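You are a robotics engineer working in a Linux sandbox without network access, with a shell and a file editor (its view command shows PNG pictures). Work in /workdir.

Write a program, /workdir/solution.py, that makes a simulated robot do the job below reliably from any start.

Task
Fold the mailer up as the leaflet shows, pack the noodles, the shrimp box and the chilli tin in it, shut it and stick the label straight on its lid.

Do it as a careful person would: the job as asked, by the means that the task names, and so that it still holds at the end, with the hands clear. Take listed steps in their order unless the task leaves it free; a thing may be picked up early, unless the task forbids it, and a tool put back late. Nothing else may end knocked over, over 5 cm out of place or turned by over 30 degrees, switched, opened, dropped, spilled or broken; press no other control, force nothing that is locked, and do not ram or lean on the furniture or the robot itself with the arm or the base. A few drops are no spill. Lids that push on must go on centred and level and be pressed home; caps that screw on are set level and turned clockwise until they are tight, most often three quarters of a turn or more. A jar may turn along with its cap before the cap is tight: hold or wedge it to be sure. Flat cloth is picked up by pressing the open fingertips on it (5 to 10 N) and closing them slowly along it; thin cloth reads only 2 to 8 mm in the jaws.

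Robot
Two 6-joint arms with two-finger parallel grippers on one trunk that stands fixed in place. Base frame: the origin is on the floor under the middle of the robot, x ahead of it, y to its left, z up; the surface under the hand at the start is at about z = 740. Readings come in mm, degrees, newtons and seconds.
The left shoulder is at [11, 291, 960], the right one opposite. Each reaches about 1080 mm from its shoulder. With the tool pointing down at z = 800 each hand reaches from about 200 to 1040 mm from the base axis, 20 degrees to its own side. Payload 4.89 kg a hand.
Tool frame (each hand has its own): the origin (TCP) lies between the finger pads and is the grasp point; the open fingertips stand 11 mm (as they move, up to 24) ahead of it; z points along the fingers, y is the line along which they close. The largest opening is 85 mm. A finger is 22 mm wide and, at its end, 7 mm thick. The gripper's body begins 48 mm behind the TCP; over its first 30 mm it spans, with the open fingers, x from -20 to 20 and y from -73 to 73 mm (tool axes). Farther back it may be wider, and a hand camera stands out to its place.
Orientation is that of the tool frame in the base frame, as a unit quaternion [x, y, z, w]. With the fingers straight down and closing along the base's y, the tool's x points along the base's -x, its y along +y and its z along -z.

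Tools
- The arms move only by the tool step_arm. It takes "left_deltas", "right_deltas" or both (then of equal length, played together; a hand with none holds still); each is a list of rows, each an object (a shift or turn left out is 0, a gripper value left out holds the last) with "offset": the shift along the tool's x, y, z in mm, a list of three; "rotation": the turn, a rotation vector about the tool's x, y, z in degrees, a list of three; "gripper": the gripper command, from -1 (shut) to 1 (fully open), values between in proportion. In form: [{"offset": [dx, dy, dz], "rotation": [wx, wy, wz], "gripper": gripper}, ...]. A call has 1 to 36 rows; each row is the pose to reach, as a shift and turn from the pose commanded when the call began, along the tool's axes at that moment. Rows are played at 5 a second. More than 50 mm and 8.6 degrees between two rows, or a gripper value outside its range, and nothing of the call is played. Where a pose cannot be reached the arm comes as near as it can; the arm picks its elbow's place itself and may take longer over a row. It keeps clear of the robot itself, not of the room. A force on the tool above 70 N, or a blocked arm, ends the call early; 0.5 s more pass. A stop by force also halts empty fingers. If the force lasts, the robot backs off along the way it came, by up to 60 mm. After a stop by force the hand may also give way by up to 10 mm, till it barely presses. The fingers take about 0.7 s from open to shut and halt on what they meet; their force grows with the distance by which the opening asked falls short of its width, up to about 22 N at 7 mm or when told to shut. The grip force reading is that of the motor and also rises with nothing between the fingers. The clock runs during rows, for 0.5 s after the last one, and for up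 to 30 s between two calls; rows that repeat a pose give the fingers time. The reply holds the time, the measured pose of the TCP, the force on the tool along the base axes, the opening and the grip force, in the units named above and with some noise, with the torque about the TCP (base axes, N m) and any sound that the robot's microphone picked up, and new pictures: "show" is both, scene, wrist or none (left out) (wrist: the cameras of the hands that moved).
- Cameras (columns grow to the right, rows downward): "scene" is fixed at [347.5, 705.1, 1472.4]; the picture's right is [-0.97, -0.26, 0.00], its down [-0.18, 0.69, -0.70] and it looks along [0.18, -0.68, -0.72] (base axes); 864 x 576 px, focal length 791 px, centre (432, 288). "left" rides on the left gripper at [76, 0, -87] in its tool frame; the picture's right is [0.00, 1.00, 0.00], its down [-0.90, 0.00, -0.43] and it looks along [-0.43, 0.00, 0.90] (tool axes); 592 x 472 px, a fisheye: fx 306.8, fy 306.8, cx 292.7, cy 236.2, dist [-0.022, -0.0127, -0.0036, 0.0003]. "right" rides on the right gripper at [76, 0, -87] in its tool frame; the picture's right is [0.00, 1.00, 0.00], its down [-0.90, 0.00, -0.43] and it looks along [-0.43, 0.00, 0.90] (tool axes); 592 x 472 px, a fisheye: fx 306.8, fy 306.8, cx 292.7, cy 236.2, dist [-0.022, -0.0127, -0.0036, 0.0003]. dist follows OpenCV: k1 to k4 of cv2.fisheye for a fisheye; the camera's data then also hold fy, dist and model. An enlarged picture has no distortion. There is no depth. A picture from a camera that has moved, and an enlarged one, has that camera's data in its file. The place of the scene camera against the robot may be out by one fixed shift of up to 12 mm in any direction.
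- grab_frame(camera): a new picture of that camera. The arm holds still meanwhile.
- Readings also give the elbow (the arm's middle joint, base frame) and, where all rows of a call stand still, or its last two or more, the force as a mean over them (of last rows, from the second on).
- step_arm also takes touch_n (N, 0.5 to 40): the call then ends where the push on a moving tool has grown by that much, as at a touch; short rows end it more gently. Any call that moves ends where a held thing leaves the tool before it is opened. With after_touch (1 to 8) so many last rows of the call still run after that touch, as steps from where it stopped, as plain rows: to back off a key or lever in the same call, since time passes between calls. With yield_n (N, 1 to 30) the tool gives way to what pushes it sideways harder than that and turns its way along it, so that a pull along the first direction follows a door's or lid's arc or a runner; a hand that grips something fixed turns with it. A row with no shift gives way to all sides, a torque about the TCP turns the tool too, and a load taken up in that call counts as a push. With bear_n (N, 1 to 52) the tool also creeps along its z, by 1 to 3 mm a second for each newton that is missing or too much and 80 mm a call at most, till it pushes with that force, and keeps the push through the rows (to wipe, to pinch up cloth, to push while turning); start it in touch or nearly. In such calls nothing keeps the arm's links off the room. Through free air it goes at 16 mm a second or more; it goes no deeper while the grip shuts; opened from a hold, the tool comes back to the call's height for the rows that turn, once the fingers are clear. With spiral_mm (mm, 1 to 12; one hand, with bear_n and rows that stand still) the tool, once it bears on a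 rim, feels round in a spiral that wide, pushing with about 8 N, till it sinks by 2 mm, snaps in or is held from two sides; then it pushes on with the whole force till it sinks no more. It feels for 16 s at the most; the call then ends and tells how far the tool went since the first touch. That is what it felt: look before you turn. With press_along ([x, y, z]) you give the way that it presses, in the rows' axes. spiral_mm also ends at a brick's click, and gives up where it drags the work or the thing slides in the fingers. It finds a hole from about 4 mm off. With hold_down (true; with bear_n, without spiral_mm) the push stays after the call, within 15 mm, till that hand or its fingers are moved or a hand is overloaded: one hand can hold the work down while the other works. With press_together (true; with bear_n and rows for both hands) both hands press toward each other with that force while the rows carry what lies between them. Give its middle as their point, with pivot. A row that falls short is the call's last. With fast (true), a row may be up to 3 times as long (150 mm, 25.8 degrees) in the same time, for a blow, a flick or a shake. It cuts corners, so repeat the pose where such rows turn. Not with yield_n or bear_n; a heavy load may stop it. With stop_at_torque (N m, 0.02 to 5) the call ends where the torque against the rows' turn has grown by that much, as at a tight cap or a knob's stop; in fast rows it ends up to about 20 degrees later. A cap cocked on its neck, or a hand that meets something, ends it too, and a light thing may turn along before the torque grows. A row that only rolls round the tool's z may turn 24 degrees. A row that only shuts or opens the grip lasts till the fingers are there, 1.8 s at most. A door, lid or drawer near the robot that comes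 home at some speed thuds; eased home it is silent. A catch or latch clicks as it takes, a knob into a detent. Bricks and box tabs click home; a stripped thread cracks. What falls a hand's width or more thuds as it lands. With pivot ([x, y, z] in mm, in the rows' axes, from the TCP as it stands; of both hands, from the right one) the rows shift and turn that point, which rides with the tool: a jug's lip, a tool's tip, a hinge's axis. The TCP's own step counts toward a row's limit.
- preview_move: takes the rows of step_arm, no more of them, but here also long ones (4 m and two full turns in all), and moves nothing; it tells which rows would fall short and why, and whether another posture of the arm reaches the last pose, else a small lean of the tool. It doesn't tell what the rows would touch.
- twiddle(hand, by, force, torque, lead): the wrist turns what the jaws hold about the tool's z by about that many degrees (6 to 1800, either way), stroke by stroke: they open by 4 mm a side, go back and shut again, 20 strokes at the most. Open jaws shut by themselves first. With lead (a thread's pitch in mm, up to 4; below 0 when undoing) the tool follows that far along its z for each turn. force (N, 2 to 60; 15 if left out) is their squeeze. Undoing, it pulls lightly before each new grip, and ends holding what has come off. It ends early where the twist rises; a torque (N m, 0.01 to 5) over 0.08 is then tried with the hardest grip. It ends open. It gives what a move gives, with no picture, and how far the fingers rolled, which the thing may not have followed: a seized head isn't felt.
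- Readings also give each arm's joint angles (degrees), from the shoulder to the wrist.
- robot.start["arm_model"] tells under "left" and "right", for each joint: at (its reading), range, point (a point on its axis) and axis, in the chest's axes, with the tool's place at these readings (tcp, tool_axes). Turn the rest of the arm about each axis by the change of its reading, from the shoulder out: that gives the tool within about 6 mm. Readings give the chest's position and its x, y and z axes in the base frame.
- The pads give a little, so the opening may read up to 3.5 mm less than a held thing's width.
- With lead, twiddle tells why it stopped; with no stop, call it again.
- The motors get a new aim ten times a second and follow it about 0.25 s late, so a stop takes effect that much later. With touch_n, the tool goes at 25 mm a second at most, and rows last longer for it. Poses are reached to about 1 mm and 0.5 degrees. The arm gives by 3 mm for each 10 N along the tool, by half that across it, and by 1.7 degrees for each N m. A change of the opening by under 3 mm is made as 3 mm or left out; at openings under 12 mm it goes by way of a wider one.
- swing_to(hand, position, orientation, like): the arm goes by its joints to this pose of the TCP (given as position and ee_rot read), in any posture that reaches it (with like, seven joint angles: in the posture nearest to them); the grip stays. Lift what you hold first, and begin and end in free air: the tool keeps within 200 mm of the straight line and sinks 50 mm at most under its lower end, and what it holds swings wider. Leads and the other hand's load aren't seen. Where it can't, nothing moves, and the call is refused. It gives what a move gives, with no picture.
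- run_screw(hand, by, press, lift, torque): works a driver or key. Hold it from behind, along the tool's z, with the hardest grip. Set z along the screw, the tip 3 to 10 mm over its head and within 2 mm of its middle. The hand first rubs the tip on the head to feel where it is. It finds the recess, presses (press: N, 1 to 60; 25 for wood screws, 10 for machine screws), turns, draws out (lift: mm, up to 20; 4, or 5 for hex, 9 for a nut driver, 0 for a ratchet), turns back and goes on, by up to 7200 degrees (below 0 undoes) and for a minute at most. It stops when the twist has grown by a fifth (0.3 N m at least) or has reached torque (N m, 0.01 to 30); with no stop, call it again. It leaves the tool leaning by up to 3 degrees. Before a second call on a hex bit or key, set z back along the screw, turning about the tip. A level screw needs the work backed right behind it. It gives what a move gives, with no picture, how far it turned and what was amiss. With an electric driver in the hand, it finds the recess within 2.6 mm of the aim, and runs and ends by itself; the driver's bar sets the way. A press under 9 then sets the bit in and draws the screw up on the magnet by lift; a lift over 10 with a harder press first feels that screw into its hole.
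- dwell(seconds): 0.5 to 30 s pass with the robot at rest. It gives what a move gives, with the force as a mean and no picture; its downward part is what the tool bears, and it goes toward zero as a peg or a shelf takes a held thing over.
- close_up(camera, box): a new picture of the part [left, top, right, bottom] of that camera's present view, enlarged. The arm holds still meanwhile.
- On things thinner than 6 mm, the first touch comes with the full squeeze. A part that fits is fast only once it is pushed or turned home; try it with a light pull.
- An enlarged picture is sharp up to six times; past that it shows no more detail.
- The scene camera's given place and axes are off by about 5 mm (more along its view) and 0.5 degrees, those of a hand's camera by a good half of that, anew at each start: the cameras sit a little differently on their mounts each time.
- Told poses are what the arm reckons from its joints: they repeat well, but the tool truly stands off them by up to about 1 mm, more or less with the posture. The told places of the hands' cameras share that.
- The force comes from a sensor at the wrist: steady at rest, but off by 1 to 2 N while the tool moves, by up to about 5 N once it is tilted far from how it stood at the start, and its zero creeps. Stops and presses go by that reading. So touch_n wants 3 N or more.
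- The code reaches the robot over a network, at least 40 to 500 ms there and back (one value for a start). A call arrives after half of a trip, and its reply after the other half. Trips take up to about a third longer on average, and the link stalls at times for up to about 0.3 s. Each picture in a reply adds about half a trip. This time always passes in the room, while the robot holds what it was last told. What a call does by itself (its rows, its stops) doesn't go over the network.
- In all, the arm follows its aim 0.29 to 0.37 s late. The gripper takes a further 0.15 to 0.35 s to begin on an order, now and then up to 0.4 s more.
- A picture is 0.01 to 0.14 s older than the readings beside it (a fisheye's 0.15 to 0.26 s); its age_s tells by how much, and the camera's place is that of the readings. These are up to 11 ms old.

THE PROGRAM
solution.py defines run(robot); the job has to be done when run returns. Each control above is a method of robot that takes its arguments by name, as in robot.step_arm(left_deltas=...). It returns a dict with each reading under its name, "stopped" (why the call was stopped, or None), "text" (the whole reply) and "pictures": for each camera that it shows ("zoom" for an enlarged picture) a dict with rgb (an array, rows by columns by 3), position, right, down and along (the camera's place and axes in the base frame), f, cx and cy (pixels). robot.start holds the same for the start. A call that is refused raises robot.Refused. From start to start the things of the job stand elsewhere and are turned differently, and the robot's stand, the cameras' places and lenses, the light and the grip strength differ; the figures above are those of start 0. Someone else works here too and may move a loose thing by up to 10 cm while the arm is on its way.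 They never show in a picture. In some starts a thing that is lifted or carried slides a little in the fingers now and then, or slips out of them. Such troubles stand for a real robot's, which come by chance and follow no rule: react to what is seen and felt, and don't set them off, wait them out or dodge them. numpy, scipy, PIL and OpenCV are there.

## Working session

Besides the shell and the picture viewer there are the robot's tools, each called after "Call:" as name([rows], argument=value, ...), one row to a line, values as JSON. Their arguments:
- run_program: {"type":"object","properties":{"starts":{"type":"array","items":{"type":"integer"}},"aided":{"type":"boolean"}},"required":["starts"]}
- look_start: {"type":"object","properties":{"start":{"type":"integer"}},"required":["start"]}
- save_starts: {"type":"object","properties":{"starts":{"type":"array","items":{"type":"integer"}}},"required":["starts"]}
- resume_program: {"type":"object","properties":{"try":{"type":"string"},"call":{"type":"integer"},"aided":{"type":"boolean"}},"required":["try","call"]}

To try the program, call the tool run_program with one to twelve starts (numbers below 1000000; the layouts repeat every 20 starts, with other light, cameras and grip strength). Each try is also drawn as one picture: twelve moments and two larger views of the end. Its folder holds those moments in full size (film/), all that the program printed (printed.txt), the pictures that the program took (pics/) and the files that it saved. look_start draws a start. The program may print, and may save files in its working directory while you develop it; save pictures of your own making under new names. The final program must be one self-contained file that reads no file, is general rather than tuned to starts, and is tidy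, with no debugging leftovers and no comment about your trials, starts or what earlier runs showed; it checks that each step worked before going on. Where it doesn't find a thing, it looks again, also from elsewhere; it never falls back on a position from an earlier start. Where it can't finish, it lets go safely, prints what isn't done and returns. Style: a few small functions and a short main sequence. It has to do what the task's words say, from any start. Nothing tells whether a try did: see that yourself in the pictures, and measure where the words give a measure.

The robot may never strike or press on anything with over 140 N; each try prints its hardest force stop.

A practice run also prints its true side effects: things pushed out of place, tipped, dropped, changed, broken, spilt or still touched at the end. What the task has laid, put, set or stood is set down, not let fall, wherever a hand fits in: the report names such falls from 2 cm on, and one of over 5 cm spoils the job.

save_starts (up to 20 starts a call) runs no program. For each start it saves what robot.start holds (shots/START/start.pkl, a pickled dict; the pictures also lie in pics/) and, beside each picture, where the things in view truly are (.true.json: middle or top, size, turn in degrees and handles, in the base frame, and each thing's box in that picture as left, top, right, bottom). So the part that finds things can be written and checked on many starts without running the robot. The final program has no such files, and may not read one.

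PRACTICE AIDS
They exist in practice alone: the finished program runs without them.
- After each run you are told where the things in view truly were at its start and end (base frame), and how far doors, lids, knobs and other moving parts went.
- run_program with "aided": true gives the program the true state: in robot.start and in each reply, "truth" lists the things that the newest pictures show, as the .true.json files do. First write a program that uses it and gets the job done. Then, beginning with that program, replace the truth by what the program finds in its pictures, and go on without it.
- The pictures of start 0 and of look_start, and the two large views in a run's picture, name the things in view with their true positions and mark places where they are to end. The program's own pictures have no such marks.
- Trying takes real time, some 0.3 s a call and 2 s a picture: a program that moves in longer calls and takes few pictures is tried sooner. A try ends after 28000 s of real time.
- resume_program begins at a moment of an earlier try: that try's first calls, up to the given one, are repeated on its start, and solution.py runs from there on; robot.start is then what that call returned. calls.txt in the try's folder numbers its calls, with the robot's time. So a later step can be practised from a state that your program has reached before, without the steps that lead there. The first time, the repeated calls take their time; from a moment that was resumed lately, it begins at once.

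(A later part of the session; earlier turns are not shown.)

```bash
cd /workdir && cat build.py && cat src/a_geometry.py src/b_mailer.py src/c_sight.py
```

```text
"build.py final | build.py STEPS [run_dir call] : STEPS is a python expression"
import sys,glob,os
src='\n\n'.join(open(f).read() for f in sorted(glob.glob('/workdir/src/[a-y]_*.py')))
if sys.argv[1]!='final':
    res=None
    if len(sys.argv)>3:
        res=[r for r in map(eval,open(glob.glob(f'/workdir/runs/{sys.argv[2]}*/states.txt')[0])) if r[0]<=int(sys.argv[3])][-1]; res=(int(sys.argv[3]),*res[1:])
    src+='\n\n'+open('/workdir/src/z_dev.py').read()+f'\nSTEPS = {list(eval(sys.argv[1]))}\nRESUME = {res!r}\n'
    if os.path.exists('/workdir/src/zz_extra.py'): src+=open('/workdir/src/zz_extra.py').read()
compile(src,'solution.py','exec'); open('/workdir/solution.py','w').write(src); print(len(src.split('\n')),'lines')
"""Fold a mailer, pack three goods in it, shut it and label it.

Lengths are in mm and angles in degrees. The mailer's own frame lies on the table under the
middle of its base, with u toward the lid, v to the left and h up.
"""
import re
from contextlib import suppress
from functools import partial
from itertools import product

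import cv2
import numpy as np
from scipy.optimize import least_squares
from scipy.spatial.transform import Rotation

X, Y, Z = np.eye(3)
LEFT, RIGHT = 1, -1
NAME = {LEFT: 'left', RIGHT: 'right'}
TABLE = 740.0


class Failed(Exception):
    """A step did not work."""


# ---------------------------------------------------------------- geometry

def unit(v):
    v = np.asarray(v, float)
    return v / np.linalg.norm(v)


def spin(vector):
    """The rotation matrix of a rotation vector in degrees."""
    return cv2.Rodrigues(np.radians(np.asarray(vector, float)))[0]


def spin_of(R):
    return Rotation.from_matrix(R).as_rotvec(degrees=True)


def pose(p=(0, 0, 0), R=np.eye(3)):
    T = np.eye(4)
    T[:3, :3], T[:3, 3] = R, p
    return T


def level(x, y, z, yaw):
    return pose((x, y, z), spin(yaw * Z))


def yaw_of(T):
    return np.degrees(np.arctan2(T[1, 0], T[0, 0]))


def inverse(T):
    return pose(-T[:3, 3] @ T[:3, :3], T[:3, :3].T)


def apply(T, points):
    return np.asarray(points, float) @ T[:3, :3].T + T[:3, 3]


def shift(T, d):
    return pose(T[:3, 3] + d, T[:3, :3])


def back(T, d):
    """A hand's pose drawn back along its fingers."""
    return shift(T, -d * T[:3, 2])


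def about(point, vector):
    R = spin(vector)
    return pose(point - R @ point, R)


def blend(A, B, s):
    turn = spin(s * spin_of(A[:3, :3].T @ B[:3, :3]))
    return pose(A[:3, 3] + s * (B[:3, 3] - A[:3, 3]), A[:3, :3] @ turn)


def gap(A, B):
    """Distance and angle between two poses."""
    return np.linalg.norm(A[:3, 3] - B[:3, 3]), np.linalg.norm(spin_of(A[:3, :3].T @ B[:3, :3]))


def pointing(fingers, camera):
    """A hand's orientation from the way of its fingers and the side that its camera is on."""
    z = unit(fingers)
    x = unit(camera - z * (camera @ z))
    return np.column_stack([x, np.cross(z, x), z])


def tilted(du, dv, camera):
    """A hand that points down, its wrist leaning by these angles toward u and v."""
    return pointing([-np.tan(np.radians(du)), -np.tan(np.radians(dv)), -1], camera)


def finger_reach(opening):
    return np.interp(opening, [20, 40, 60, 85], [24, 23, 19, 11])


def tips_at(point, R, opening=0):
    """The pose of a hand whose fingertips are centred on a point."""
    return pose(np.asarray(point, float) - finger_reach(opening) * R[:, 2], R)


# ---------------------------------------------------------------- the mailer

def mirrored(points):
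    return points + [(u, -v) for u, v in reversed(points)]


def cut_blank():
    """Each panel's parent, a point of its crease, the way out from there, and its outline."""
    panels = {
        'base': (None, (0, 0), (1, 0), mirrored([(-61.3, 98.2), (61.3, 98.2)])),
        'front wall': ('base', (-61.3, 0), (-1, 0),
                       mirrored([(-61.3, 95), (-134.5, 95), (-134.5, 11), (-127, 8), (-124, 3)])),
        'back wall': ('base', (61.3, 0), (1, 0), mirrored([(61.3, 95), (134.5, 95)])),
        'lid': ('back wall', (134.5, 0), (1, 0), mirrored([(134.5, 87), (254.5, 87)])),
        'flap': ('lid', (254.5, 0), (1, 0),
                 mirrored([(254.5, 83), (300, 83), (312, 79), (319, 70), (321.5, 60)])),
    }
    ear = [(65, 95), (64.5, 150), (67.5, 152.7), (116.8, 152.7), (130.3, 128), (132.8, 95)]
    wing = [(139, 87), (140.5, 100), (147, 115), (158, 127), (173, 140), (189, 151.4), (225.6, 151.4), (248.8, 87)]
    for s, side in NAME.items():
        for name, parent, v, outline in (
                ('front ear', 'front wall', 95, [(-u, v) for u, v in ear]),
                ('back ear', 'back wall', 95, ear),
                ('wing', 'lid', 87, wing),
                ('outer wall', 'base', 98.2, [(-63, 98.2), (-63, 171.3), (63, 171.3), (63, 98.2)]),
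                ('wall top', f'{side} outer wall', 171.3,
                 [(-59.5, 171.3), (-59.5, 178.3), (59.5, 178.3), (59.5, 171.3)]),
                ('inner wall', f'{side} wall top', 178.3,
                 [(-59, 178.3), (-55.5, 250), (55.5, 250), (59, 178.3)])):
            panels[f'{side} {name}'] = (parent, (0, s * v), (0, s), [(u, s * v) for u, v in outline])
    return panels


PANELS = cut_blank()


def placed(name, folds):
    """Carries a panel from the flat blank, with z = 0 in mid card, to the mailer's frame."""
    parent, crease, out, _ = PANELS[name]
    if parent is None:
        return pose(1.5 * Z)
    axis = np.array([out[1], -out[0], 0])
    return placed(parent, folds) @ about(np.array([*crease, 0]), folds.get(name, 0) * axis)


def frame_of(state):
    return level(state['x'], state['y'], TABLE, state['yaw'])


def tipped(angle):
    """Tips the mailer back about the crease of its back wall."""
    return about(61.3 * X, angle * Y)


def rim_of(outline, pitch=5):
    """Points along an outline and, for each, the way out of it."""
    corners = np.array(outline, float)
    sense = np.sign(cv2.contourArea(np.float32(corners), oriented=True))
    points, outward = [], []
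    for a, b in zip(corners, np.roll(corners, -1, 0)):
        n = max(1, round(np.linalg.norm(b - a) / pitch))
        points += [[*(a + (b - a) * (i + 0.5) / n), 0] for i in range(n)]
        outward += [sense * np.cross(unit([*(b - a), 0]), Z)] * n
    return np.array(points), np.array(outward)


RIMS = {name: rim_of(panel[3]) for name, panel in PANELS.items()}


# ---------------------------------------------------------------- seeing

WOOD = np.array([215, 175, 125])


def wide_areas(mask):
    """A mask without its thin and small parts."""
    _, blobs, stats, _ = cv2.connectedComponentsWithStats(cv2.morphologyEx(np.uint8(mask), cv2.MORPH_OPEN, np.ones((5, 5))))
    return np.float32((blobs > 0) & (stats[blobs, cv2.CC_STAT_AREA] > 3000))


class View:
    """A picture from a hand's camera, with the error of its mount and the corners of the fingers in front of it."""

    def __init__(self, side, picture, mounts, fingers=()):
        self.side, self.lens, self.mounts = side, picture, mounts
        axes = np.column_stack([picture[k] for k in ('right', 'down', 'along')])
        self.told = pose(picture['position'], axes)
        self.rgb = cv2.GaussianBlur(np.float32(picture['rgb']), (0, 0), 0.7)
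        r, g, b = cv2.split(self.rgb)
        self.tint = g - r
        self.green = np.float32((g - np.maximum(r, b)) / (g + 10) > 0.1)
        warm, vivid = (r > 1.06 * g) & (g > 1.12 * b) & (r > 60), (r - b) / (r + 1)
        self.wood = wide_areas(warm & (vivid > 0.65 * np.median(np.append(vivid[warm], 0))))
        self.balanced = self.rgb * np.float32(WOOD / np.median([WOOD, *self.rgb[self.wood > 0][::20]], 0))
        for finger, mask in product(fingers, (self.green, self.wood)):
            cv2.fillConvexPoly(mask, cv2.convexHull(np.int32(self.project(finger))), 0)

    def camera(self, state=()):
        errors = {**self.mounts, **dict(state)}
        error = [errors.get((self.side, i), 0) for i in range(6)]
        return self.told @ pose(error[:3], spin(error[3:]))

    def project(self, points, state=()):
        p, lens = apply(inverse(self.camera(state)), points), self.lens
        radius = np.hypot(p[..., 0], p[..., 1]) + 1e-9
        angle = np.minimum(np.arctan2(radius, p[..., 2]), 1.35)
        scale = angle * np.polyval([*lens['dist'][::-1], 1], angle ** 2) / radius
        return p[..., :2] * scale[..., None] * [lens['f'], lens['fy']] + [lens['cx'], lens['cy']]

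    def flattened(self, image, xs, ys, z):
        """An image of this view laid onto a level plane: rows along x, columns along y."""
        return sample(image, self.project(np.stack(np.meshgrid(xs, ys, [z], indexing='ij'), -1)[:, :, 0]))


def sample(image, pixels):
    pixels = np.float32(pixels)
    return cv2.remap(image, pixels[..., 0], pixels[..., 1], cv2.INTER_LINEAR)


def match_rim(view, state, carry, rim, outward, span, strength):
    """Pairs the points of a rim with the best edge within span pixels across it."""
    at, beyond, along = (view.project(apply(carry(state), rim + d), state)
                         for d in (0, outward, np.cross(outward, Z)))
    normal = (along - at) @ [[0, 1], [-1, 0]]
    normal *= (np.sign(np.sum(normal * (beyond - at), 1)) / np.linalg.norm(normal, axis=1))[:, None]
    steps = np.arange(-span - 0.5, span + 0.6, 0.5)
    edge, allowed = strength(lambda d: at[:, None] + (steps[:, None] + d) * normal[:, None])
    before, here, after = edge[:, :-2], edge[:, 1:-1], edge[:, 2:]
    peaks = allowed[:, 1:-1] & (here >= before) & (here > after) & (here > 0)
    best = np.arange(len(rim)), np.argmax(peaks * here / (span + np.abs(steps[1:-1])), 1)
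    bend = np.maximum(2 * here - before - after, 1e-6)
    offset = steps[1:-1][best[1]] + 0.25 * ((after - before) / bend)[best]
    found = peaks.any(1)
    return view, carry, rim[found], (at + offset[:, None] * normal)[found], normal[found]


def refine(views, state, spread, matcher, spans):
    """Fits the named parts of a state, each within about its spread, to the edges in the views.

    Returns the new state and how far, in pixels, each edge that was found misses it."""
    keys, sigma = list(spread), np.array(list(spread.values()), float)
    start = np.array([state.get(k, 0) for k in keys], float)

    def state_at(x):
        return {**state, **dict(zip(keys, start + x * sigma))}

    def misses(x, matches):
        trial = state_at(x)
        return np.concatenate([0.7 * x] + [
            np.sum((view.project(apply(carry(trial), rim), trial) - seen) * normal, 1)
            for view, carry, rim, seen, normal in matches if len(rim)])

    x = np.zeros(len(keys))
    for span in spans:
        matches = [m for view in views for m in matcher(view, state_at(x), span)]
        x = least_squares(misses, x, args=(matches,), loss='cauchy', f_scale=span / 3, max_nfev=8).x
    return state_at(x), np.abs(misses(x, matches)[len(keys):])


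def panel_pose(name, state):
    return frame_of(state) @ tipped(state.get('tip', 0)) @ placed(name, state)


def silhouette(view, state):
    mask = np.zeros(view.green.shape, np.float32)
    for name, (rim, _) in RIMS.items():
        outline = view.project(apply(panel_pose(name, state), rim), state)
        cv2.fillPoly(mask, [np.int32(np.round(outline * 16))], 1, shift=4)
    return mask


def mailer_edges(view, state, span):
    """Matches the mailer's silhouette to places where green card borders on the table."""
    covered = silhouette(view, state)

    def strength(across):
        free = sample(covered, across(3).mean(1, keepdims=True)) < 0.5
        allowed = free & (sample(view.green, across(-2.5)) > 0.5) & (sample(view.wood, across(2.5)) > 0.5)
        return sample(view.tint, across(-0.5)) - sample(view.tint, across(0.5)), allowed

    for name, (rim, outward) in RIMS.items():
        carry = partial(panel_pose, name)
        face = np.sign(apply(inverse(carry(state)), view.camera(state)[:3, 3])[2])
        yield match_rim(view, state, carry, rim + 1.5 * face * Z, outward, span, strength)


def cover_green(views, state, spread):
    """Moves the named parts of a state until the silhouette covers green and leaves the wood."""
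    def merit(trial):
        strain = sum(((trial.get(k, 0) - state.get(k, 0)) / s) ** 2 for k, s in spread.items())
        return sum(np.vdot(silhouette(v, trial), v.green - v.wood) for v in views) - 20 * strain

    best, top = state, merit(state)
    for stride in (2, 1, 0.5, 0.25, 0.1):
        for _ in range(12):
            before = best
            for key, way in product(spread, (stride, -stride)):
                trial = {**best, key: best.get(key, 0) + way * spread[key]}
                value = merit(trial)
                if value > top:
                    best, top = trial, value
            if best is before:
                break
    return best


def misfit(views, state):
    """The share of the silhouette on which the pictures clearly disagree with a state."""
    wrong, area, near = 0, 1, np.ones((5, 5))
    for view in views:
        covered = silhouette(view, state)
        _, blobs = cv2.connectedComponents(np.uint8(view.green))
        card = view.green * np.isin(blobs, blobs[covered * view.green > 0])
        wrong += np.sum(cv2.erode(covered, near) * view.wood + (1 - cv2.dilate(covered, near)) * card)
        area += np.sum(covered * (view.green + view.wood))
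    return wrong / area if area > 2000 else 1


def fit_mailer(views, guesses, spread):
    """The state of the mailer that the views show. It may have been moved since it was last seen."""
    near, wide = {'x': 8, 'y': 8, 'yaw': 3, **spread}, {'x': 60, 'y': 60, 'yaw': 15}
    rough = {k: v for k, v in near.items() if isinstance(k, str)}
    searches = (0, {}), (0, rough), (0, rough | wide), (35, rough | wide), (-35, rough | wide)
    fits = []
    for (turn, free), guess in product(searches, guesses):
        guess = cover_green(views, guess | {'yaw': guess['yaw'] + turn}, free)
        fit, _ = refine(views, guess, near, mailer_edges, (10, 5, 3, 2))
        fits.append((misfit(views, fit), fit))
        if fits[-1][0] < 0.015:
            break
    wrong, fit = min(fits, key=lambda pair: pair[0])
    if wrong > 0.06:
        raise Failed('the mailer is not seen in the shape that it should have')
    return fit


def table_edge(views, beyond):
    """How far ahead the table begins, which is short of this x."""
    xs, ys, votes = np.arange(180, int(beyond)), np.arange(-300, 400, 5), 0
    for view in views:
        floor = np.float32(view.rgb.max(2) > 12) - view.wood - view.green
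        before, after = (cv2.blur(view.flattened(image, xs + d, ys, TABLE), (1, 15))
                         for image, d in ((floor, -8), (view.wood, 7)))
        votes = votes + np.sum(np.clip(before + after - 1, 0, 1), 1)
    if votes.max() < 25:
        raise Failed("the table's edge is not seen")
    return xs[np.argmax(votes)]


# The goods: their size along u, v and h, the range of their hue and its least saturation.
GOODS = {
    'noodles': ((50, 120, 17), (300, 363), 0.1),
    'shrimp box': ((50, 85, 16), (15, 42), 0.46),
    'chilli tin': ((54, 54, 16), (350, 375), 0.2),
}
BOARD, FEEDER = TABLE + 10, TABLE + 75
LABEL_RIM = rim_of(mirrored([(-46, 46), (46, 46)]))


def thing_frame(thing):
    return level(thing['x'], thing['y'], thing['z'], thing['yaw'])


def search(view, z, yaws, layers):
    """Slides stencils over images that are laid flat at height z; yields the best places in turn.

    A layer is an image, the region (a function of u and v) in which it counts, and its weight."""
    xs, ys = np.arange(290, 1000, 3), np.arange(-700, 700, 3)
    x, y = np.mgrid[-90:91:3, -90:91:3]
    flat, merit = [view.flattened(np.float32(image), xs, ys, z) for image, _, _ in layers], []
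    for yaw in yaws:
        u, v, _ = np.moveaxis(np.stack([x, y, 0 * x], -1) @ spin(yaw * Z), -1, 0)
        merit.append(sum(weight * cv2.filter2D(image, -1, region(u, v) / region(u, v).sum())
                         for image, (_, region, weight) in zip(flat, layers)))
    merit = np.array(merit)
    for _ in range(12):
        k, i, j = np.unravel_index(np.argmax(merit), merit.shape)
        yield {'x': xs[i], 'y': ys[j], 'z': z, 'yaw': yaws[k], 'merit': merit[k, i, j]}
        merit[:, np.hypot(xs[:, None] - xs[i], ys - ys[j]) < 90] = -np.inf


def spot_good(name, view, floor=BOARD):
    """Finds one of the goods by its colour, or None."""
    (depth, width, height), (low, high), pale = GOODS[name]
    hue, vivid, light = cv2.split(cv2.cvtColor(view.balanced / 255, cv2.COLOR_RGB2HSV))
    own = np.clip((vivid - pale) / 0.12, 0, 1) * ((hue - low) % 360 < high - low) * (light > 0.25)
    striped = name == 'noodles'

    def out(u, v):
        return np.hypot(u, v) - 27 if depth == width else np.maximum(abs(u) - depth / 2, abs(v) - width / 2)

    def coloured(u, v):
        return (out(u, v) < 0) & (abs(v) >= 53 * striped)

    yaws = [0] if depth == width else range(-90, 90, 4)
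    thing = next(search(view, floor + height * (1 if striped else 0.6), yaws,
                        [(own, coloured, 1), (own, lambda u, v: abs(out(u, v) - 9) < 6, -1)]))
    return thing | {'z': floor} if thing['merit'] > 0.55 else None


def label_edges(view, label, span):
    """Matches the label's rim to places where white borders on something darker."""
    white = view.rgb.min(2)

    def strength(across):
        edge = sample(white, across(-0.7)) - sample(white, across(0.7))
        return edge, edge > 8

    def carry(state):
        return thing_frame(state) @ pose(R=(1 + state.get('bloom', 0)) * np.eye(3))

    yield match_rim(view, label, carry, *LABEL_RIM, span, strength)


def settle_label(view, label):
    """The exact place of the label, if it lies about where it is expected, else None."""
    spread = {'x': 8, 'y': 8, 'yaw': 6, 'bloom': 0.02}
    fit, misses = refine([view], label, spread, label_edges, (10, 5, 2.5))
    return fit if np.sum(misses < 1) > 0.75 * len(LABEL_RIM[0]) and abs(fit['bloom']) < 0.08 else None


def spot_label(view):
    """Finds the white label that juts out from its dark feeder, or None."""
    def out(u, v):
        return np.maximum(abs(u), abs(v)) - 46

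    white = np.where(view.rgb.max(2) > 12, view.rgb.min(2), 128)
    layers = [(white, lambda u, v: abs(out(u, v) + 4) < 4, 1), (white, lambda u, v: abs(out(u, v) - 4) < 4, -1)]
    for guess in search(view, FEEDER, range(-42, 43, 6), layers):
        label = guess['merit'] > 45 and settle_label(view, guess)
        if label:
            return label
    return None
```

```bash
cd /workdir && cat src/d_arms.py src/e_look.py
```

```text
# ---------------------------------------------------------------- moving

DOWN = tilted(0, 0, -X)
CLEAR = TABLE + 325


def lean_and_heading(side, T):
    """A hand's lean, as a rotation vector, and its heading within the range of its wrist."""
    lean = np.cross(-Z, T[:3, 2])
    lean *= np.degrees(np.arctan2(np.linalg.norm(lean), -T[2, 2])) / (np.linalg.norm(lean) + 1e-9)
    dx, dy, _ = back(T, 242)[:3, 3] - [60, 420 * side, 0]
    arm = np.degrees(np.arctan2(dy, dx) + side * np.arcsin(min(1, 130 / np.hypot(dx, dy))))
    heading = yaw_of(spin(-lean) @ T[:3, :3] @ DOWN)
    return np.array([*lean, arm + (heading - arm + 180) % 360 - 180])


def flights(starts, goals):
    """Straight ways, in equally many steps, on which no wrist winds past its stop."""
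    ends = {s: [np.r_[T[:3, 3], lean_and_heading(s, T)] for T in (starts[s], goals[s])] for s in goals}
    n = 1 + int(max(max(np.linalg.norm((b - a)[:3]) / 44, np.linalg.norm((b - a)[3:]) / 7.5)
                    for a, b in ends.values()))
    return {s: [pose(w[:3], spin(w[3:6]) @ spin(w[6] * Z) @ DOWN) for w in np.linspace(a, b, n + 1)[1:]]
            for s, (a, b) in ends.items()}


def subdivided(starts, paths, step):
    """Equally long paths, cut into steps that the arms accept."""
    rows = {s: [] for s in paths}
    for ahead in zip(*paths.values()):
        legs = {s: (rows[s][-1] if rows[s] else starts[s], T) for s, T in zip(paths, ahead)}
        n = 1 + int(0.999 * max(np.max(np.divide(gap(A, B), (step, 8))) for A, B in legs.values()))
        for s, (A, B) in legs.items():
            rows[s] += [blend(A, B, (i + 1) / n) for i in range(n)]
    return rows


def deltas(start, poses, grip=None):
    jaws = {} if grip is None else {'gripper': float(grip / 42.5 - 1)}
    return [{'offset': D[:3, 3].tolist(), 'rotation': spin_of(D[:3, :3]).tolist(), **jaws}
            for D in inverse(start) @ np.array(poses)]


def raised(T, z):
    return shift(T, max(0, z - T[2, 3]) * Z)


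class Arms:
    """The robot, moved by poses in the base frame."""

    def __init__(self, robot):
        self.robot, self.read = robot, dict(robot.start)
        self.goal = {side: self.at(side) for side in NAME}
        self.unsure, self.loads, self.mounts, self.seen, self.clicks = set(), {}, {}, {}, 0

    def call(self, control, **arguments):
        reply = getattr(self.robot, control)(**arguments)
        self.read.update(reply)
        self.clicks += ''.join(re.findall('heard:.*', reply['text'])).count('click')
        return reply

    def get(self, side, reading):
        return np.array(self.read[f'{NAME[side]}_{reading}'])

    def at(self, side):
        return pose(self.get(side, 'position'), Rotation.from_quat(self.get(side, 'ee_rot')).as_matrix())

    def look(self, side):
        picture = self.call('grab_frame', camera=NAME[side])['pictures'][NAME[side]]
        opening = self.get(side, 'grip_width')
        finger = np.array([(x, opening / 2 + y, finger_reach(opening) + z) for x in (-13, 13)
                           for y, z in ((-2, 2), (11, 2), (-2, -60), (36, -60))])
        return View(side, picture, self.mounts, [apply(self.at(side), finger * (1, way, 1)) for way in (-1, 1)])

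    def reaches(self, side, poses):
        rows = {f'{NAME[side]}_deltas': deltas(self.goal[side], poses)}
        return 'every row is in reach' in self.robot.preview_move(**rows)['text']

    def reckon(self, side):
        """Works out what a hand is told to hold, from where it is and how far it gives."""
        T, force = self.at(side), self.get(side, 'contact_force')
        if np.linalg.norm(force) < 3:
            self.unsure.discard(side)
        else:
            T = shift(T, -0.15 * (force + T[:3, 2] * (T[:3, 2] @ force)))
        self.goal[side] = T

    def move(self, paths, step=45, grip=None, rest=0, **options):
        """Takes the hands through lists of poses. Returns whether a touch ended it."""
        paths = {s: [*path, *[path[-1]] * rest] for s, path in paths.items()}
        while all(paths.values()):
            rows = subdivided(self.goal, paths, step)
            reply = self.call('step_arm', **options, **{
                f'{NAME[s]}_deltas': deltas(self.goal[s], rows[s][:36], grip) for s in rows})
            stop, short = reply['stopped'] or '', 'out of reach' in reply['text']
            for side in rows:
                self.goal[side] = rows[side][:36][-1]
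                if stop or short or 'bear_n' in options:
                    self.unsure.add(side)
                if side in self.unsure:
                    self.reckon(side)
            if 'as was asked' in stop:
                return True
            for side in self.loads:
                if 'left the tool' in stop and f'{NAME[side]} hand' in stop:
                    raise Failed(f'the {self.loads.pop(side)} slipped from the fingers')
            if short or stop and 'left the tool' not in stop:
                raise Failed('a place is out of reach' if short else 'a hand met something')
            row = re.search(r'row (\d+)', stop)
            paths = {s: rows[s][max(1, int(row[1]) - 1) if row else 36:] for s in rows}
        return False

    def go(self, side, *poses, **options):
        return self.move({side: poses}, **options)

    def fly(self, goals, **options):
        return self.move(flights(self.goal, goals), **options)

    def travel(self, goals, z=CLEAR, **options):
        """Goes up, over everything that is lower than z, and down again."""
        up = {s: raised(self.goal[s], z) for s in goals}
        across = flights(up, {s: raised(T, z) for s, T in goals.items()})
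        self.move({s: [up[s], *across[s], T] for s, T in goals.items()}, **options)

    def grip(self, side, opening, rest=2):
        self.go(side, self.goal[side], grip=opening, rest=rest)
        return self.get(side, 'grip_width')

    def rise(self, side, height):
        self.go(side, shift(self.goal[side], height * Z))

    def press(self, paths, newtons, **options):
        """Bears down with a force while the hands follow their paths."""
        down = self.goal[min(paths)][:3, :3].T @ -Z
        self.move(paths, bear_n=newtons, press_along=down.tolist(), **options)

    def bear(self, side, newtons, rest=8, **options):
        self.press({side: [self.goal[side]]}, newtons, rest=rest, **options)

    def hold_down(self, side, T, newtons):
        """Lowers a hand onto what it meets at about this pose, and keeps that pressed down."""
        self.go(side, shift(T, 18 * Z))
        if not self.go(side, shift(T, -4 * Z), touch_n=4, step=3):
            raise Failed('there is nothing under the fingers')
        self.bear(side, newtons, hold_down=True)

    def pinch(self, side, T):
        """Slides the open fingers over a card and shuts them on it."""
        self.go(side, T, step=25)
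        if not 1.5 < self.grip(side, 0, 3) < 5:
            raise Failed('the card is not between the fingers')
        self.loads[side] = 'card'

    def let_go(self, side, opening=30):
        self.loads.pop(side, None)
        self.grip(side, opening)
        self.go(side, back(self.goal[side], 70))
# ---------------------------------------------------------------- looking around

def watch_pose(box, side):
    return pose((box['x'], box['y'] + side * 170, TABLE + 370), tilted(0, side * 10, side * Y))


def stand_by(arms, box, *sides):
    arms.travel({side: watch_pose(box, side) for side in sides})


def inspect(arms, box, sides, expected=()):
    """Looks at the mailer and notes its place and the folds named, which are expected at these angles."""
    expected = dict(expected)
    views = [arms.look(side) for side in sides]
    spread = {name: 3 for name in ('back wall', 'front wall') if name in box} | dict.fromkeys(expected, 10)
    box.update(fit_mailer(views, [box | expected, box] if expected else [box], spread))
    return frame_of(box)


def side_of(name):
    return LEFT if name == 'label' else RIGHT


def spot(name, view):
    return spot_label(view) if name == 'label' else spot_good(name, view)


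def find(arms, name, views=()):
    """Finds a thing in pictures at hand, or else by looking over its side of the table."""
    side = side_of(name)
    places = [pose((x, side * y, CLEAR), DOWN) for x, y in ((380, 380), (520, 230), (640, 480), (380, 150))]
    for view in [*(v for v in views if v.side == side), *places]:
        if not isinstance(view, View):
            arms.travel({side: view})
            view = arms.look(side)
        thing = spot(name, view)
        if thing:
            arms.seen[name] = thing
            return thing
    raise Failed(f'the {name} is not found')


def look_closely(arms, name, viewpoint, opening):
    """Goes to a viewpoint beside a thing, follows the thing if it has been moved, and returns its frame."""
    for _ in range(3):
        before = thing_frame(arms.seen[name])
        arms.travel({side_of(name): viewpoint(*before[:2, 3])}, grip=opening)
        now = thing_frame(find(arms, name, [arms.look(side_of(name))]))
        if gap(before, now)[0] < 20:
            break
    return now


def survey(arms, box):
    """Finds the flat blank, and on it how the cameras sit on their mounts.

    Returns where the table begins, and the range of y that is free between the goods and the feeder."""
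    play = {(side, i): spread for side in NAME for i, spread in enumerate((3, 3, 4, 0.3, 0.3, 0.3))}
    arms.mounts.clear()
    arms.travel({side: pose((480, side * 170, TABLE + 370), DOWN) for side in NAME})
    far = [arms.look(side) for side in NAME]
    blank = fit_mailer(far, [{'x': 500, 'y': 0, 'yaw': 0}], play)
    stand_by(arms, blank, LEFT, RIGHT)
    near = [arms.look(side) for side in NAME]
    blank = fit_mailer(far + near, [blank], play)
    arms.mounts.update({key: blank.pop(key) for key in play})
    box.update(blank)
    feeder = apply(thing_frame(find(arms, 'label', far)), [(-14, -59, 0), (97, -59, 0)])
    goods = max(find(arms, name, far)['y'] for name in GOODS)
    stand_by(arms, box, LEFT, RIGHT)
    return table_edge(near, box['x'] - 50), goods + 82, feeder[:, 1].min()
```

```bash
cd /workdir && cat src/f_tray.py src/g_pack.py
```

```text
# ---------------------------------------------------------------- folding the tray

def behind(name, folds, spot, R, edge=None, clear=0):
    """The pose of a shut hand, turned as R, whose tips lie behind a spot of a panel.

    Where the fingers point away from the panel, they reach round the given point of its edge."""
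    P = placed(name, folds)
    normal, fingers, point = P[:3, 2], R[:, 2], apply(P, [*spot, -1.5])
    if edge is not None and fingers @ normal < 0:
        corner = apply(P, [*edge, -1.5])
        along = unit(np.cross(normal, point - corner))
        inward = unit(fingers - (fingers @ along) * along)
        point, normal = corner + np.linalg.norm(point - corner) * inward, np.cross(inward, along)
    x, y, z = np.abs(normal @ R)
    return tips_at(point - (max(11 * x + 6.5 * y, 7 * x + 12.5 * y - 7 * z) + clear) * normal, R)


def hold_mailer(arms, box, side, spot, R, opening, newtons):
    """Holds the mailer down at a spot, while the other hand watches where it really is."""
    tips = tips_at(spot, R, opening)
    arms.travel({side: frame_of(box) @ shift(tips, 70 * Z)}, grip=opening)
    arms.hold_down(side, inspect(arms, box, [-side]) @ tips, newtons)


def slide_blank(arms, box, x, y):
    """Drags the flat blank, under both hands, to a place where it lies square."""
    tips = {side: tips_at((0, side * 135, 3), tilted(0, side * 10, side * Y)) for side in NAME}
    arms.travel({side: frame_of(box) @ shift(T, 130 * Z) for side, T in tips.items()}, grip=0)
    B, goal = inspect(arms, box, NAME), level(x, y, TABLE, 0)
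    for side, T in tips.items():
        arms.hold_down(side, B @ T, 10)
    for _ in range(6):
        way = [blend(B, goal, share) @ inverse(B) for share in np.linspace(0, 1, 5)]
        arms.press({side: [T @ arms.goal[side] for T in way] for side in NAME}, 10, step=8)
        B = inspect(arms, box, NAME)
        if abs(box['x'] - x) < 4 and abs(box['y'] - y) < 8 and abs(box['yaw']) < 2.5:
            return stand_by(arms, box, LEFT, RIGHT)
    raise Failed('the blank does not slide to its place')


def fold_front(arms, box, edge, y):
    """Lets the front wall jut over the table's edge, and folds it from below, well past upright."""
    flat = box.get('front wall', 0) < 30
    if flat:
        slide_blank(arms, box, edge + 110, y)
    hold_mailer(arms, box, LEFT, (48, 20, 3), tilted(20, 0, X), 85, 20)
    if flat and not 100 < box['x'] - edge < 117:
        raise Failed('the blank has left the edge')

    def pushed(angle):
        return frame_of(box) @ behind('front wall', {'front wall': angle}, (-118, -30), tilted(-18, 0, X),
                                      (-134.5, -30))

    start = 0 if flat else box['front wall'] - 15
    arms.travel({RIGHT: shift(pushed(start), (-8, 0, 30))}, grip=0)
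    if arms.go(RIGHT, shift(pushed(start), (-8, 0, -3)), step=4, touch_n=8):
        raise Failed('the fingers do not get under the front wall')
    arms.go(RIGHT, *map(pushed, np.linspace(start, 163, 29)), rest=5)
    arms.go(RIGHT, *map(pushed, range(150, 59, -10)))
    stand_by(arms, box, LEFT, RIGHT)
    inspect(arms, box, NAME, {'front wall': 83, 'left front ear': -28, 'right front ear': -28})
    if box['front wall'] < 72:
        raise Failed('the front wall does not stay up')


def front_grip(side, angle, tilt=30):
    """A hand that pinches the front wall from above, on its own side."""
    P = placed('front wall', {'front wall': angle})
    R = pointing(spin(-side * tilt * P[:3, 2]) @ P[:3, 0], side * Y)
    return tips_at(apply(P, [-107, side * 45, 0]), R)


def kink_back(arms, box, x):
    """Lifts the base against the back wall, so that the lid will stand off the table, and sets it down at x."""
    hold_mailer(arms, box, LEFT, (100, 30, 5), tilted(18, 18, X + Y), 0, 20)
    grip, crease = front_grip(RIGHT, box['front wall'], 0), -61.3 * X

    def lifted(angle):
        return frame_of(box) @ shift(grip, apply(tipped(angle), crease) - crease)

    arms.travel({RIGHT: back(lifted(0), 70)}, grip=36)
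    arms.pinch(RIGHT, lifted(0))
    arms.go(RIGHT, *map(lifted, np.linspace(5, 44, 9)), rest=4)
    arms.go(RIGHT, *map(lifted, (38, 34, 30, 26)))
    arms.rise(LEFT, 120)
    arms.go(RIGHT, *map(lifted, range(25, -1, -5)))
    box['x'] = x
    arms.go(RIGHT, lifted(0), step=15, rest=2)
    arms.let_go(RIGHT)
    stand_by(arms, box, LEFT, RIGHT)
    inspect(arms, box, NAME, {'tip': 14, 'back wall': 14, 'front wall': 76})


def fold_back(arms, box, x):
    """Raises the lid from its side, then presses the back wall well past upright."""
    if box.get('back wall', 0) < 8:
        kink_back(arms, box, x)
    hold_mailer(arms, box, RIGHT, (0, -215, 3), tilted(0, -8, -Y), 85, 25)
    box['tip'] = 0
    B = inspect(arms, box, [LEFT], {'back wall': box['back wall']})
    if box['back wall'] < 8:
        raise Failed('the lid still lies flat')

    def pushed(angle, u=117, v=-10, du=26, dv=26):
        return B @ behind('flap', {'back wall': angle}, (u, v), tilted(du, dv, -Y), (u, 83))

    start = (box['back wall'] - 4, 285, 65, 0, 55)
    arms.travel({LEFT: shift(pushed(*start), 45 * B[:3, 1] + 10 * Z)}, grip=0)
    arms.go(LEFT, pushed(*start), step=20)
    stages = [start, (100, 285, 65, 0, 55), (125, 285, 50, 26, 26), (132, 117, -10, 26, 26)]
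    arms.go(LEFT, *(pushed(*w) for a, b, n in zip(stages, stages[1:], (17, 8, 8)) for w in np.linspace(a, b, n)))
    arms.go(LEFT, *map(pushed, range(134, 165, 3)))
    arms.call('dwell', seconds=4)
    arms.go(LEFT, *(pushed(t, du=np.interp(t, [110, 150], [52, 26]), dv=np.interp(t, [110, 150], [33, 26]))
                    for t in range(150, 79, -5)))
    arms.go(LEFT, B @ tips_at((135, 40, 100), tilted(20, 26, -Y)), B @ tips_at((110, 230, 160), tilted(0, 10, -Y)))
    stand_by(arms, box, LEFT, RIGHT)
    inspect(arms, box, NAME, {'back wall': 88, 'front wall': 80, 'left back ear': -19, 'right back ear': -19})
    if box['back wall'] < 78:
        raise Failed('the back wall does not stay up')


def lead_mailer(arms, box, side, x, y):
    """Takes the mailer by its front wall, holds that upright, and slides it to a place."""
    B = frame_of(box)
    arms.travel({side: back(B @ front_grip(side, box['front wall']), 70)}, grip=36)
    arms.pinch(side, inspect(arms, box, [-side]) @ front_grip(side, box['front wall']))
    arms.go(side, level(x, y, TABLE - 1, 0) @ front_grip(side, 88), step=20)
    box.update({'x': x, 'y': y, 'yaw': 0, 'front wall': 88})


def fold_ear(arms, box, side, end):
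    """Pushes an ear round until it all but lies on its wall; it springs back to a right angle."""
    name, B = f"{NAME[side]} {'back' if end > 0 else 'front'} ear", frame_of(box)

    def pushed(angle, clear=0):
        if end > 0:
            du, dv = np.interp(angle, [0, 20, 70], [12, 8, -20]), np.interp(angle, [55, 100, 130], [52, 20, 8])
        else:
            du, dv = np.interp(angle, [0, 90, 160], [-14, 0, 12]), np.interp(angle, [90, 130], [15, 5])
        folds = {**box, name: angle, 'back wall': box['back wall'] - np.interp(angle, [90, 160], [2, 8])}
        return B @ behind(name, folds, (end * 87, side * 137), tilted(du, side * dv, -X), clear=clear)

    start = pushed(box[name] - 4, 8)
    arms.travel({side: shift(back(start, 90), 30 * Z)}, z=TABLE + 120, grip=0)
    arms.go(side, back(start, 60), start, step=30)
    arms.go(side, *map(pushed, np.linspace(box[name] - 4, 168, 21)), rest=2)
    arms.go(side, *(pushed(angle, (168 - angle) / 10) for angle in range(153, 104, -15)))
    arms.rise(side, 90)
    box[name] = 88


def side_folds(side, outer, inner=0):
    """The folds of a side, of which the inner wall is rolled over by this angle."""
    return {f'{NAME[side]} {panel}': angle
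            for panel, angle in (('outer wall', outer), ('wall top', inner / 2), ('inner wall', inner / 2))}


def under_side(side, angle, tip=0, clear=0):
    """A shut hand under a side that is raised by an angle, while the mailer is tipped back."""
    R = tipped(-tip)[:3, :3] @ tilted(0, side * np.interp(angle, [60, 90], [42, 30]), -X)
    u, v = np.interp(angle, [15, 80], [-36, -10]), np.interp(angle, [0, 60], [220, 226])
    return tipped(tip) @ behind(f'{NAME[side]} inner wall', side_folds(side, angle), (u, side * v), R,
                                (u, side * 251), clear)


def raise_side(arms, B, side):
    """The holding hand tips the mailer, so that the other gets under a side and can raise it."""
    grip, start = inverse(B) @ arms.goal[-side], B @ under_side(side, 0, 30, 5)
    arms.fly({side: shift(back(start, 45), 60 * Z)})
    arms.go(-side, *(B @ tipped(tip) @ grip for tip in range(5, 31, 5)))
    arms.go(side, back(start, 45), start, step=25)
    shares = np.linspace(0, 1, 9)[1:]
    arms.move({-side: [B @ tipped(30 - 30 * s) @ grip for s in shares],
               side: [B @ under_side(side, 21 * s, 30 - 30 * s) for s in shares]})
    arms.go(side, *(B @ under_side(side, angle) for angle in np.linspace(21, 80, 10)))


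def nudge_lid(arms, B, side):
    """Pushes the lid upright by its wing, so that the back ear lies level beside the raised side."""
    def pushed(angle, v=138):
        return B @ behind(f'{NAME[side]} wing', {'back wall': angle}, (205, side * v), tilted(10, side * 50, -X))

    below = B @ under_side(side, 28, 0, 12)
    arms.go(side, *(B @ under_side(side, angle) for angle in (90, 75, 60, 45)), below, back(below, 75),
            pushed(58, 250), pushed(58), *map(pushed, (66, 71, 77, 82, 88, 93, 85, 77)), pushed(77, 250),
            back(below, 75), below, *(B @ under_side(side, angle) for angle in np.linspace(35, 80, 7)))


def roll_side(arms, B, side):
    """Rolls the inner wall over the ears with the open hand, and presses its tabs into their slots."""
    def rolled(angle):
        R = tilted(np.interp(angle, [30, 135], [0, -30]), side * np.interp(angle, [0, 60], [20, 0]), -X)
        P = placed(f'{NAME[side]} inner wall', side_folds(side, 90, angle))
        point = apply(P, [np.interp(angle, [30, 135], [-5, 5]), side * 230, -1.5])
        corners = np.array([[x, -side * y, 11] for x in (-11, 11) for y in (42.5, 49.5)]) @ R.T
        return B @ pose(point - corners[np.argmax(corners @ P[:3, 2])] * [0, 1, 1] - 11 * R[0, 2] * X, R)

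    def astride(v, h):
        return B @ tips_at((22, side * v, h), tilted(-30, 0, -X))

    clicks = arms.clicks
    arms.go(side, rolled(45), step=15)
    arms.grip(side, 85, 1)
    arms.go(side, *map(rolled, range(60, 136, 15)), astride(94.7, 28))
    arms.go(-side, shift(B @ about(-61.3 * X, 4 * Y) @ inverse(B) @ arms.goal[-side], -Z))
    for newtons in (45, 52, 52, 52):
        arms.go(side, astride(94.7, 20))
        arms.grip(side, 26, 1)
        arms.go(side, *(astride(v, h) for v, h in ((99, 24), (102, 28), (105, 32), (105, 35))), step=3, rest=1)
        arms.go(side, astride(95, 35), grip=0, rest=3)
        arms.grip(side, 24, 1)
        arms.go(side, astride(95, 23), rest=1)
        arms.grip(side, 0, 3)
        arms.bear(side, newtons, 10)
        arms.bear(side, newtons, 14, grip=13)
        arms.go(side, shift(arms.at(side), Z), grip=40, rest=2)
        if arms.clicks > clicks:
            return arms.rise(side, 80)
    raise Failed(f'the {NAME[side]} tabs do not click in')


def fold_side(arms, box, side, x, y):
    """Turns in the ears of one side and locks its double wall over them."""
    lead_mailer(arms, box, -side, x, y)
    stand_by(arms, box, side)
    B = inspect(arms, box, [side])
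    for end in (1, -1):
        fold_ear(arms, box, side, end)
    raise_side(arms, B, side)
    if side_folds(-side, 0).keys().isdisjoint(box):
        nudge_lid(arms, B, side)
    roll_side(arms, B, side)
    arms.let_go(-side)
    stand_by(arms, box, LEFT, RIGHT)
    box.update(side_folds(side, 90, 180))
    inspect(arms, box, NAME, {'back wall': 89, 'front wall': 90})
# ---------------------------------------------------------------- packing

def place_tray(arms, box, x, y):
    lead_mailer(arms, box, RIGHT, x, y)
    arms.let_go(RIGHT)
    stand_by(arms, box, LEFT, RIGHT)
    inspect(arms, box, NAME, {'back wall': 90, 'front wall': 90})


def steady(arms, box, side):
    """Holds the tray down by the top of a side wall, unless that hand does so already."""
    R = tilted(0, side * 25, side * Y)
    if gap(arms.at(side), frame_of(box) @ tips_at((-18, side * 103, 72), R, 60))[0] > 12:
        stand_by(arms, box, -side)
        hold_mailer(arms, box, side, (-18, side * 103, 72), R, 60, 35)
        inspect(arms, box, [-side])


def pick(arms, name):
    """Takes one of the goods with the right hand, after a last look from the side that has no glare."""
    depth, _, height = GOODS[name][0]
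    thing = look_closely(arms, name, lambda x, y: pose((x, min(y + 170, -100), CLEAR), DOWN), 72)
    on_board = thing @ tips_at((0, 0, 0), tilted(0, 0, -Y), 72)
    arms.travel({RIGHT: shift(on_board, 30 * Z)})
    arms.go(RIGHT, shift(on_board, (TABLE - BOARD - 3) * Z), step=4, touch_n=5)
    floor = arms.at(RIGHT)[2, 3] - on_board[2, 3]
    if floor > 5:
        raise Failed(f'a finger came down on something beside the {name}')
    grip = shift(on_board, (floor + height - 10 + finger_reach(depth) - finger_reach(72)) * Z)
    arms.go(RIGHT, grip)
    if abs(arms.grip(RIGHT, depth - 8, 3) - depth) > 4:
        raise Failed(f'the {name} is not between the fingers')
    arms.loads[RIGHT] = name
    return grip


def in_tray(arms, box, name, floor):
    thing = spot_good(name, arms.look(RIGHT), floor)
    return thing and np.all(np.abs(apply(inverse(frame_of(box)), [thing['x'], thing['y'], 0])[:2]) < (45, 70))


def pack(arms, box, name, floor):
    """Lays one of the goods in the middle of the tray, on what lies there up to this height."""
    depth, _, height = GOODS[name][0]
    steady(arms, box, LEFT)

    def held(u, v, h):
        return frame_of(box) @ tips_at((u, v, h + height - 10), tilted(-2, 0, -Y), depth)

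    if arms.goal[RIGHT][2, 3] > CLEAR and in_tray(arms, box, name, TABLE + floor):
        return
    grip = pick(arms, name)
    way = [shift(grip, 25 * Z), held(-35, -200, 38), held(-35, -200, 92), held(-35, 0, 92), held(1, 0, 88)]
    arms.go(RIGHT, *way, step=35)
    arms.go(RIGHT, held(1, 0, max(floor - 2, 18)), step=5, touch_n=6)
    if arms.goal[RIGHT][2, 3] - held(1, 0, floor)[2, 3] > 19:
        arms.go(RIGHT, *way[::-1], step=35)
        raise Failed(f'the {name} does not go into the tray')
    arms.loads.clear()
    arms.grip(RIGHT, depth + 4)
    arms.go(RIGHT, held(1, 0, 88), held(-35, -60, 130))
    if not in_tray(arms, box, name, TABLE + floor):
        raise Failed(f'the {name} is not seen in the tray')
```

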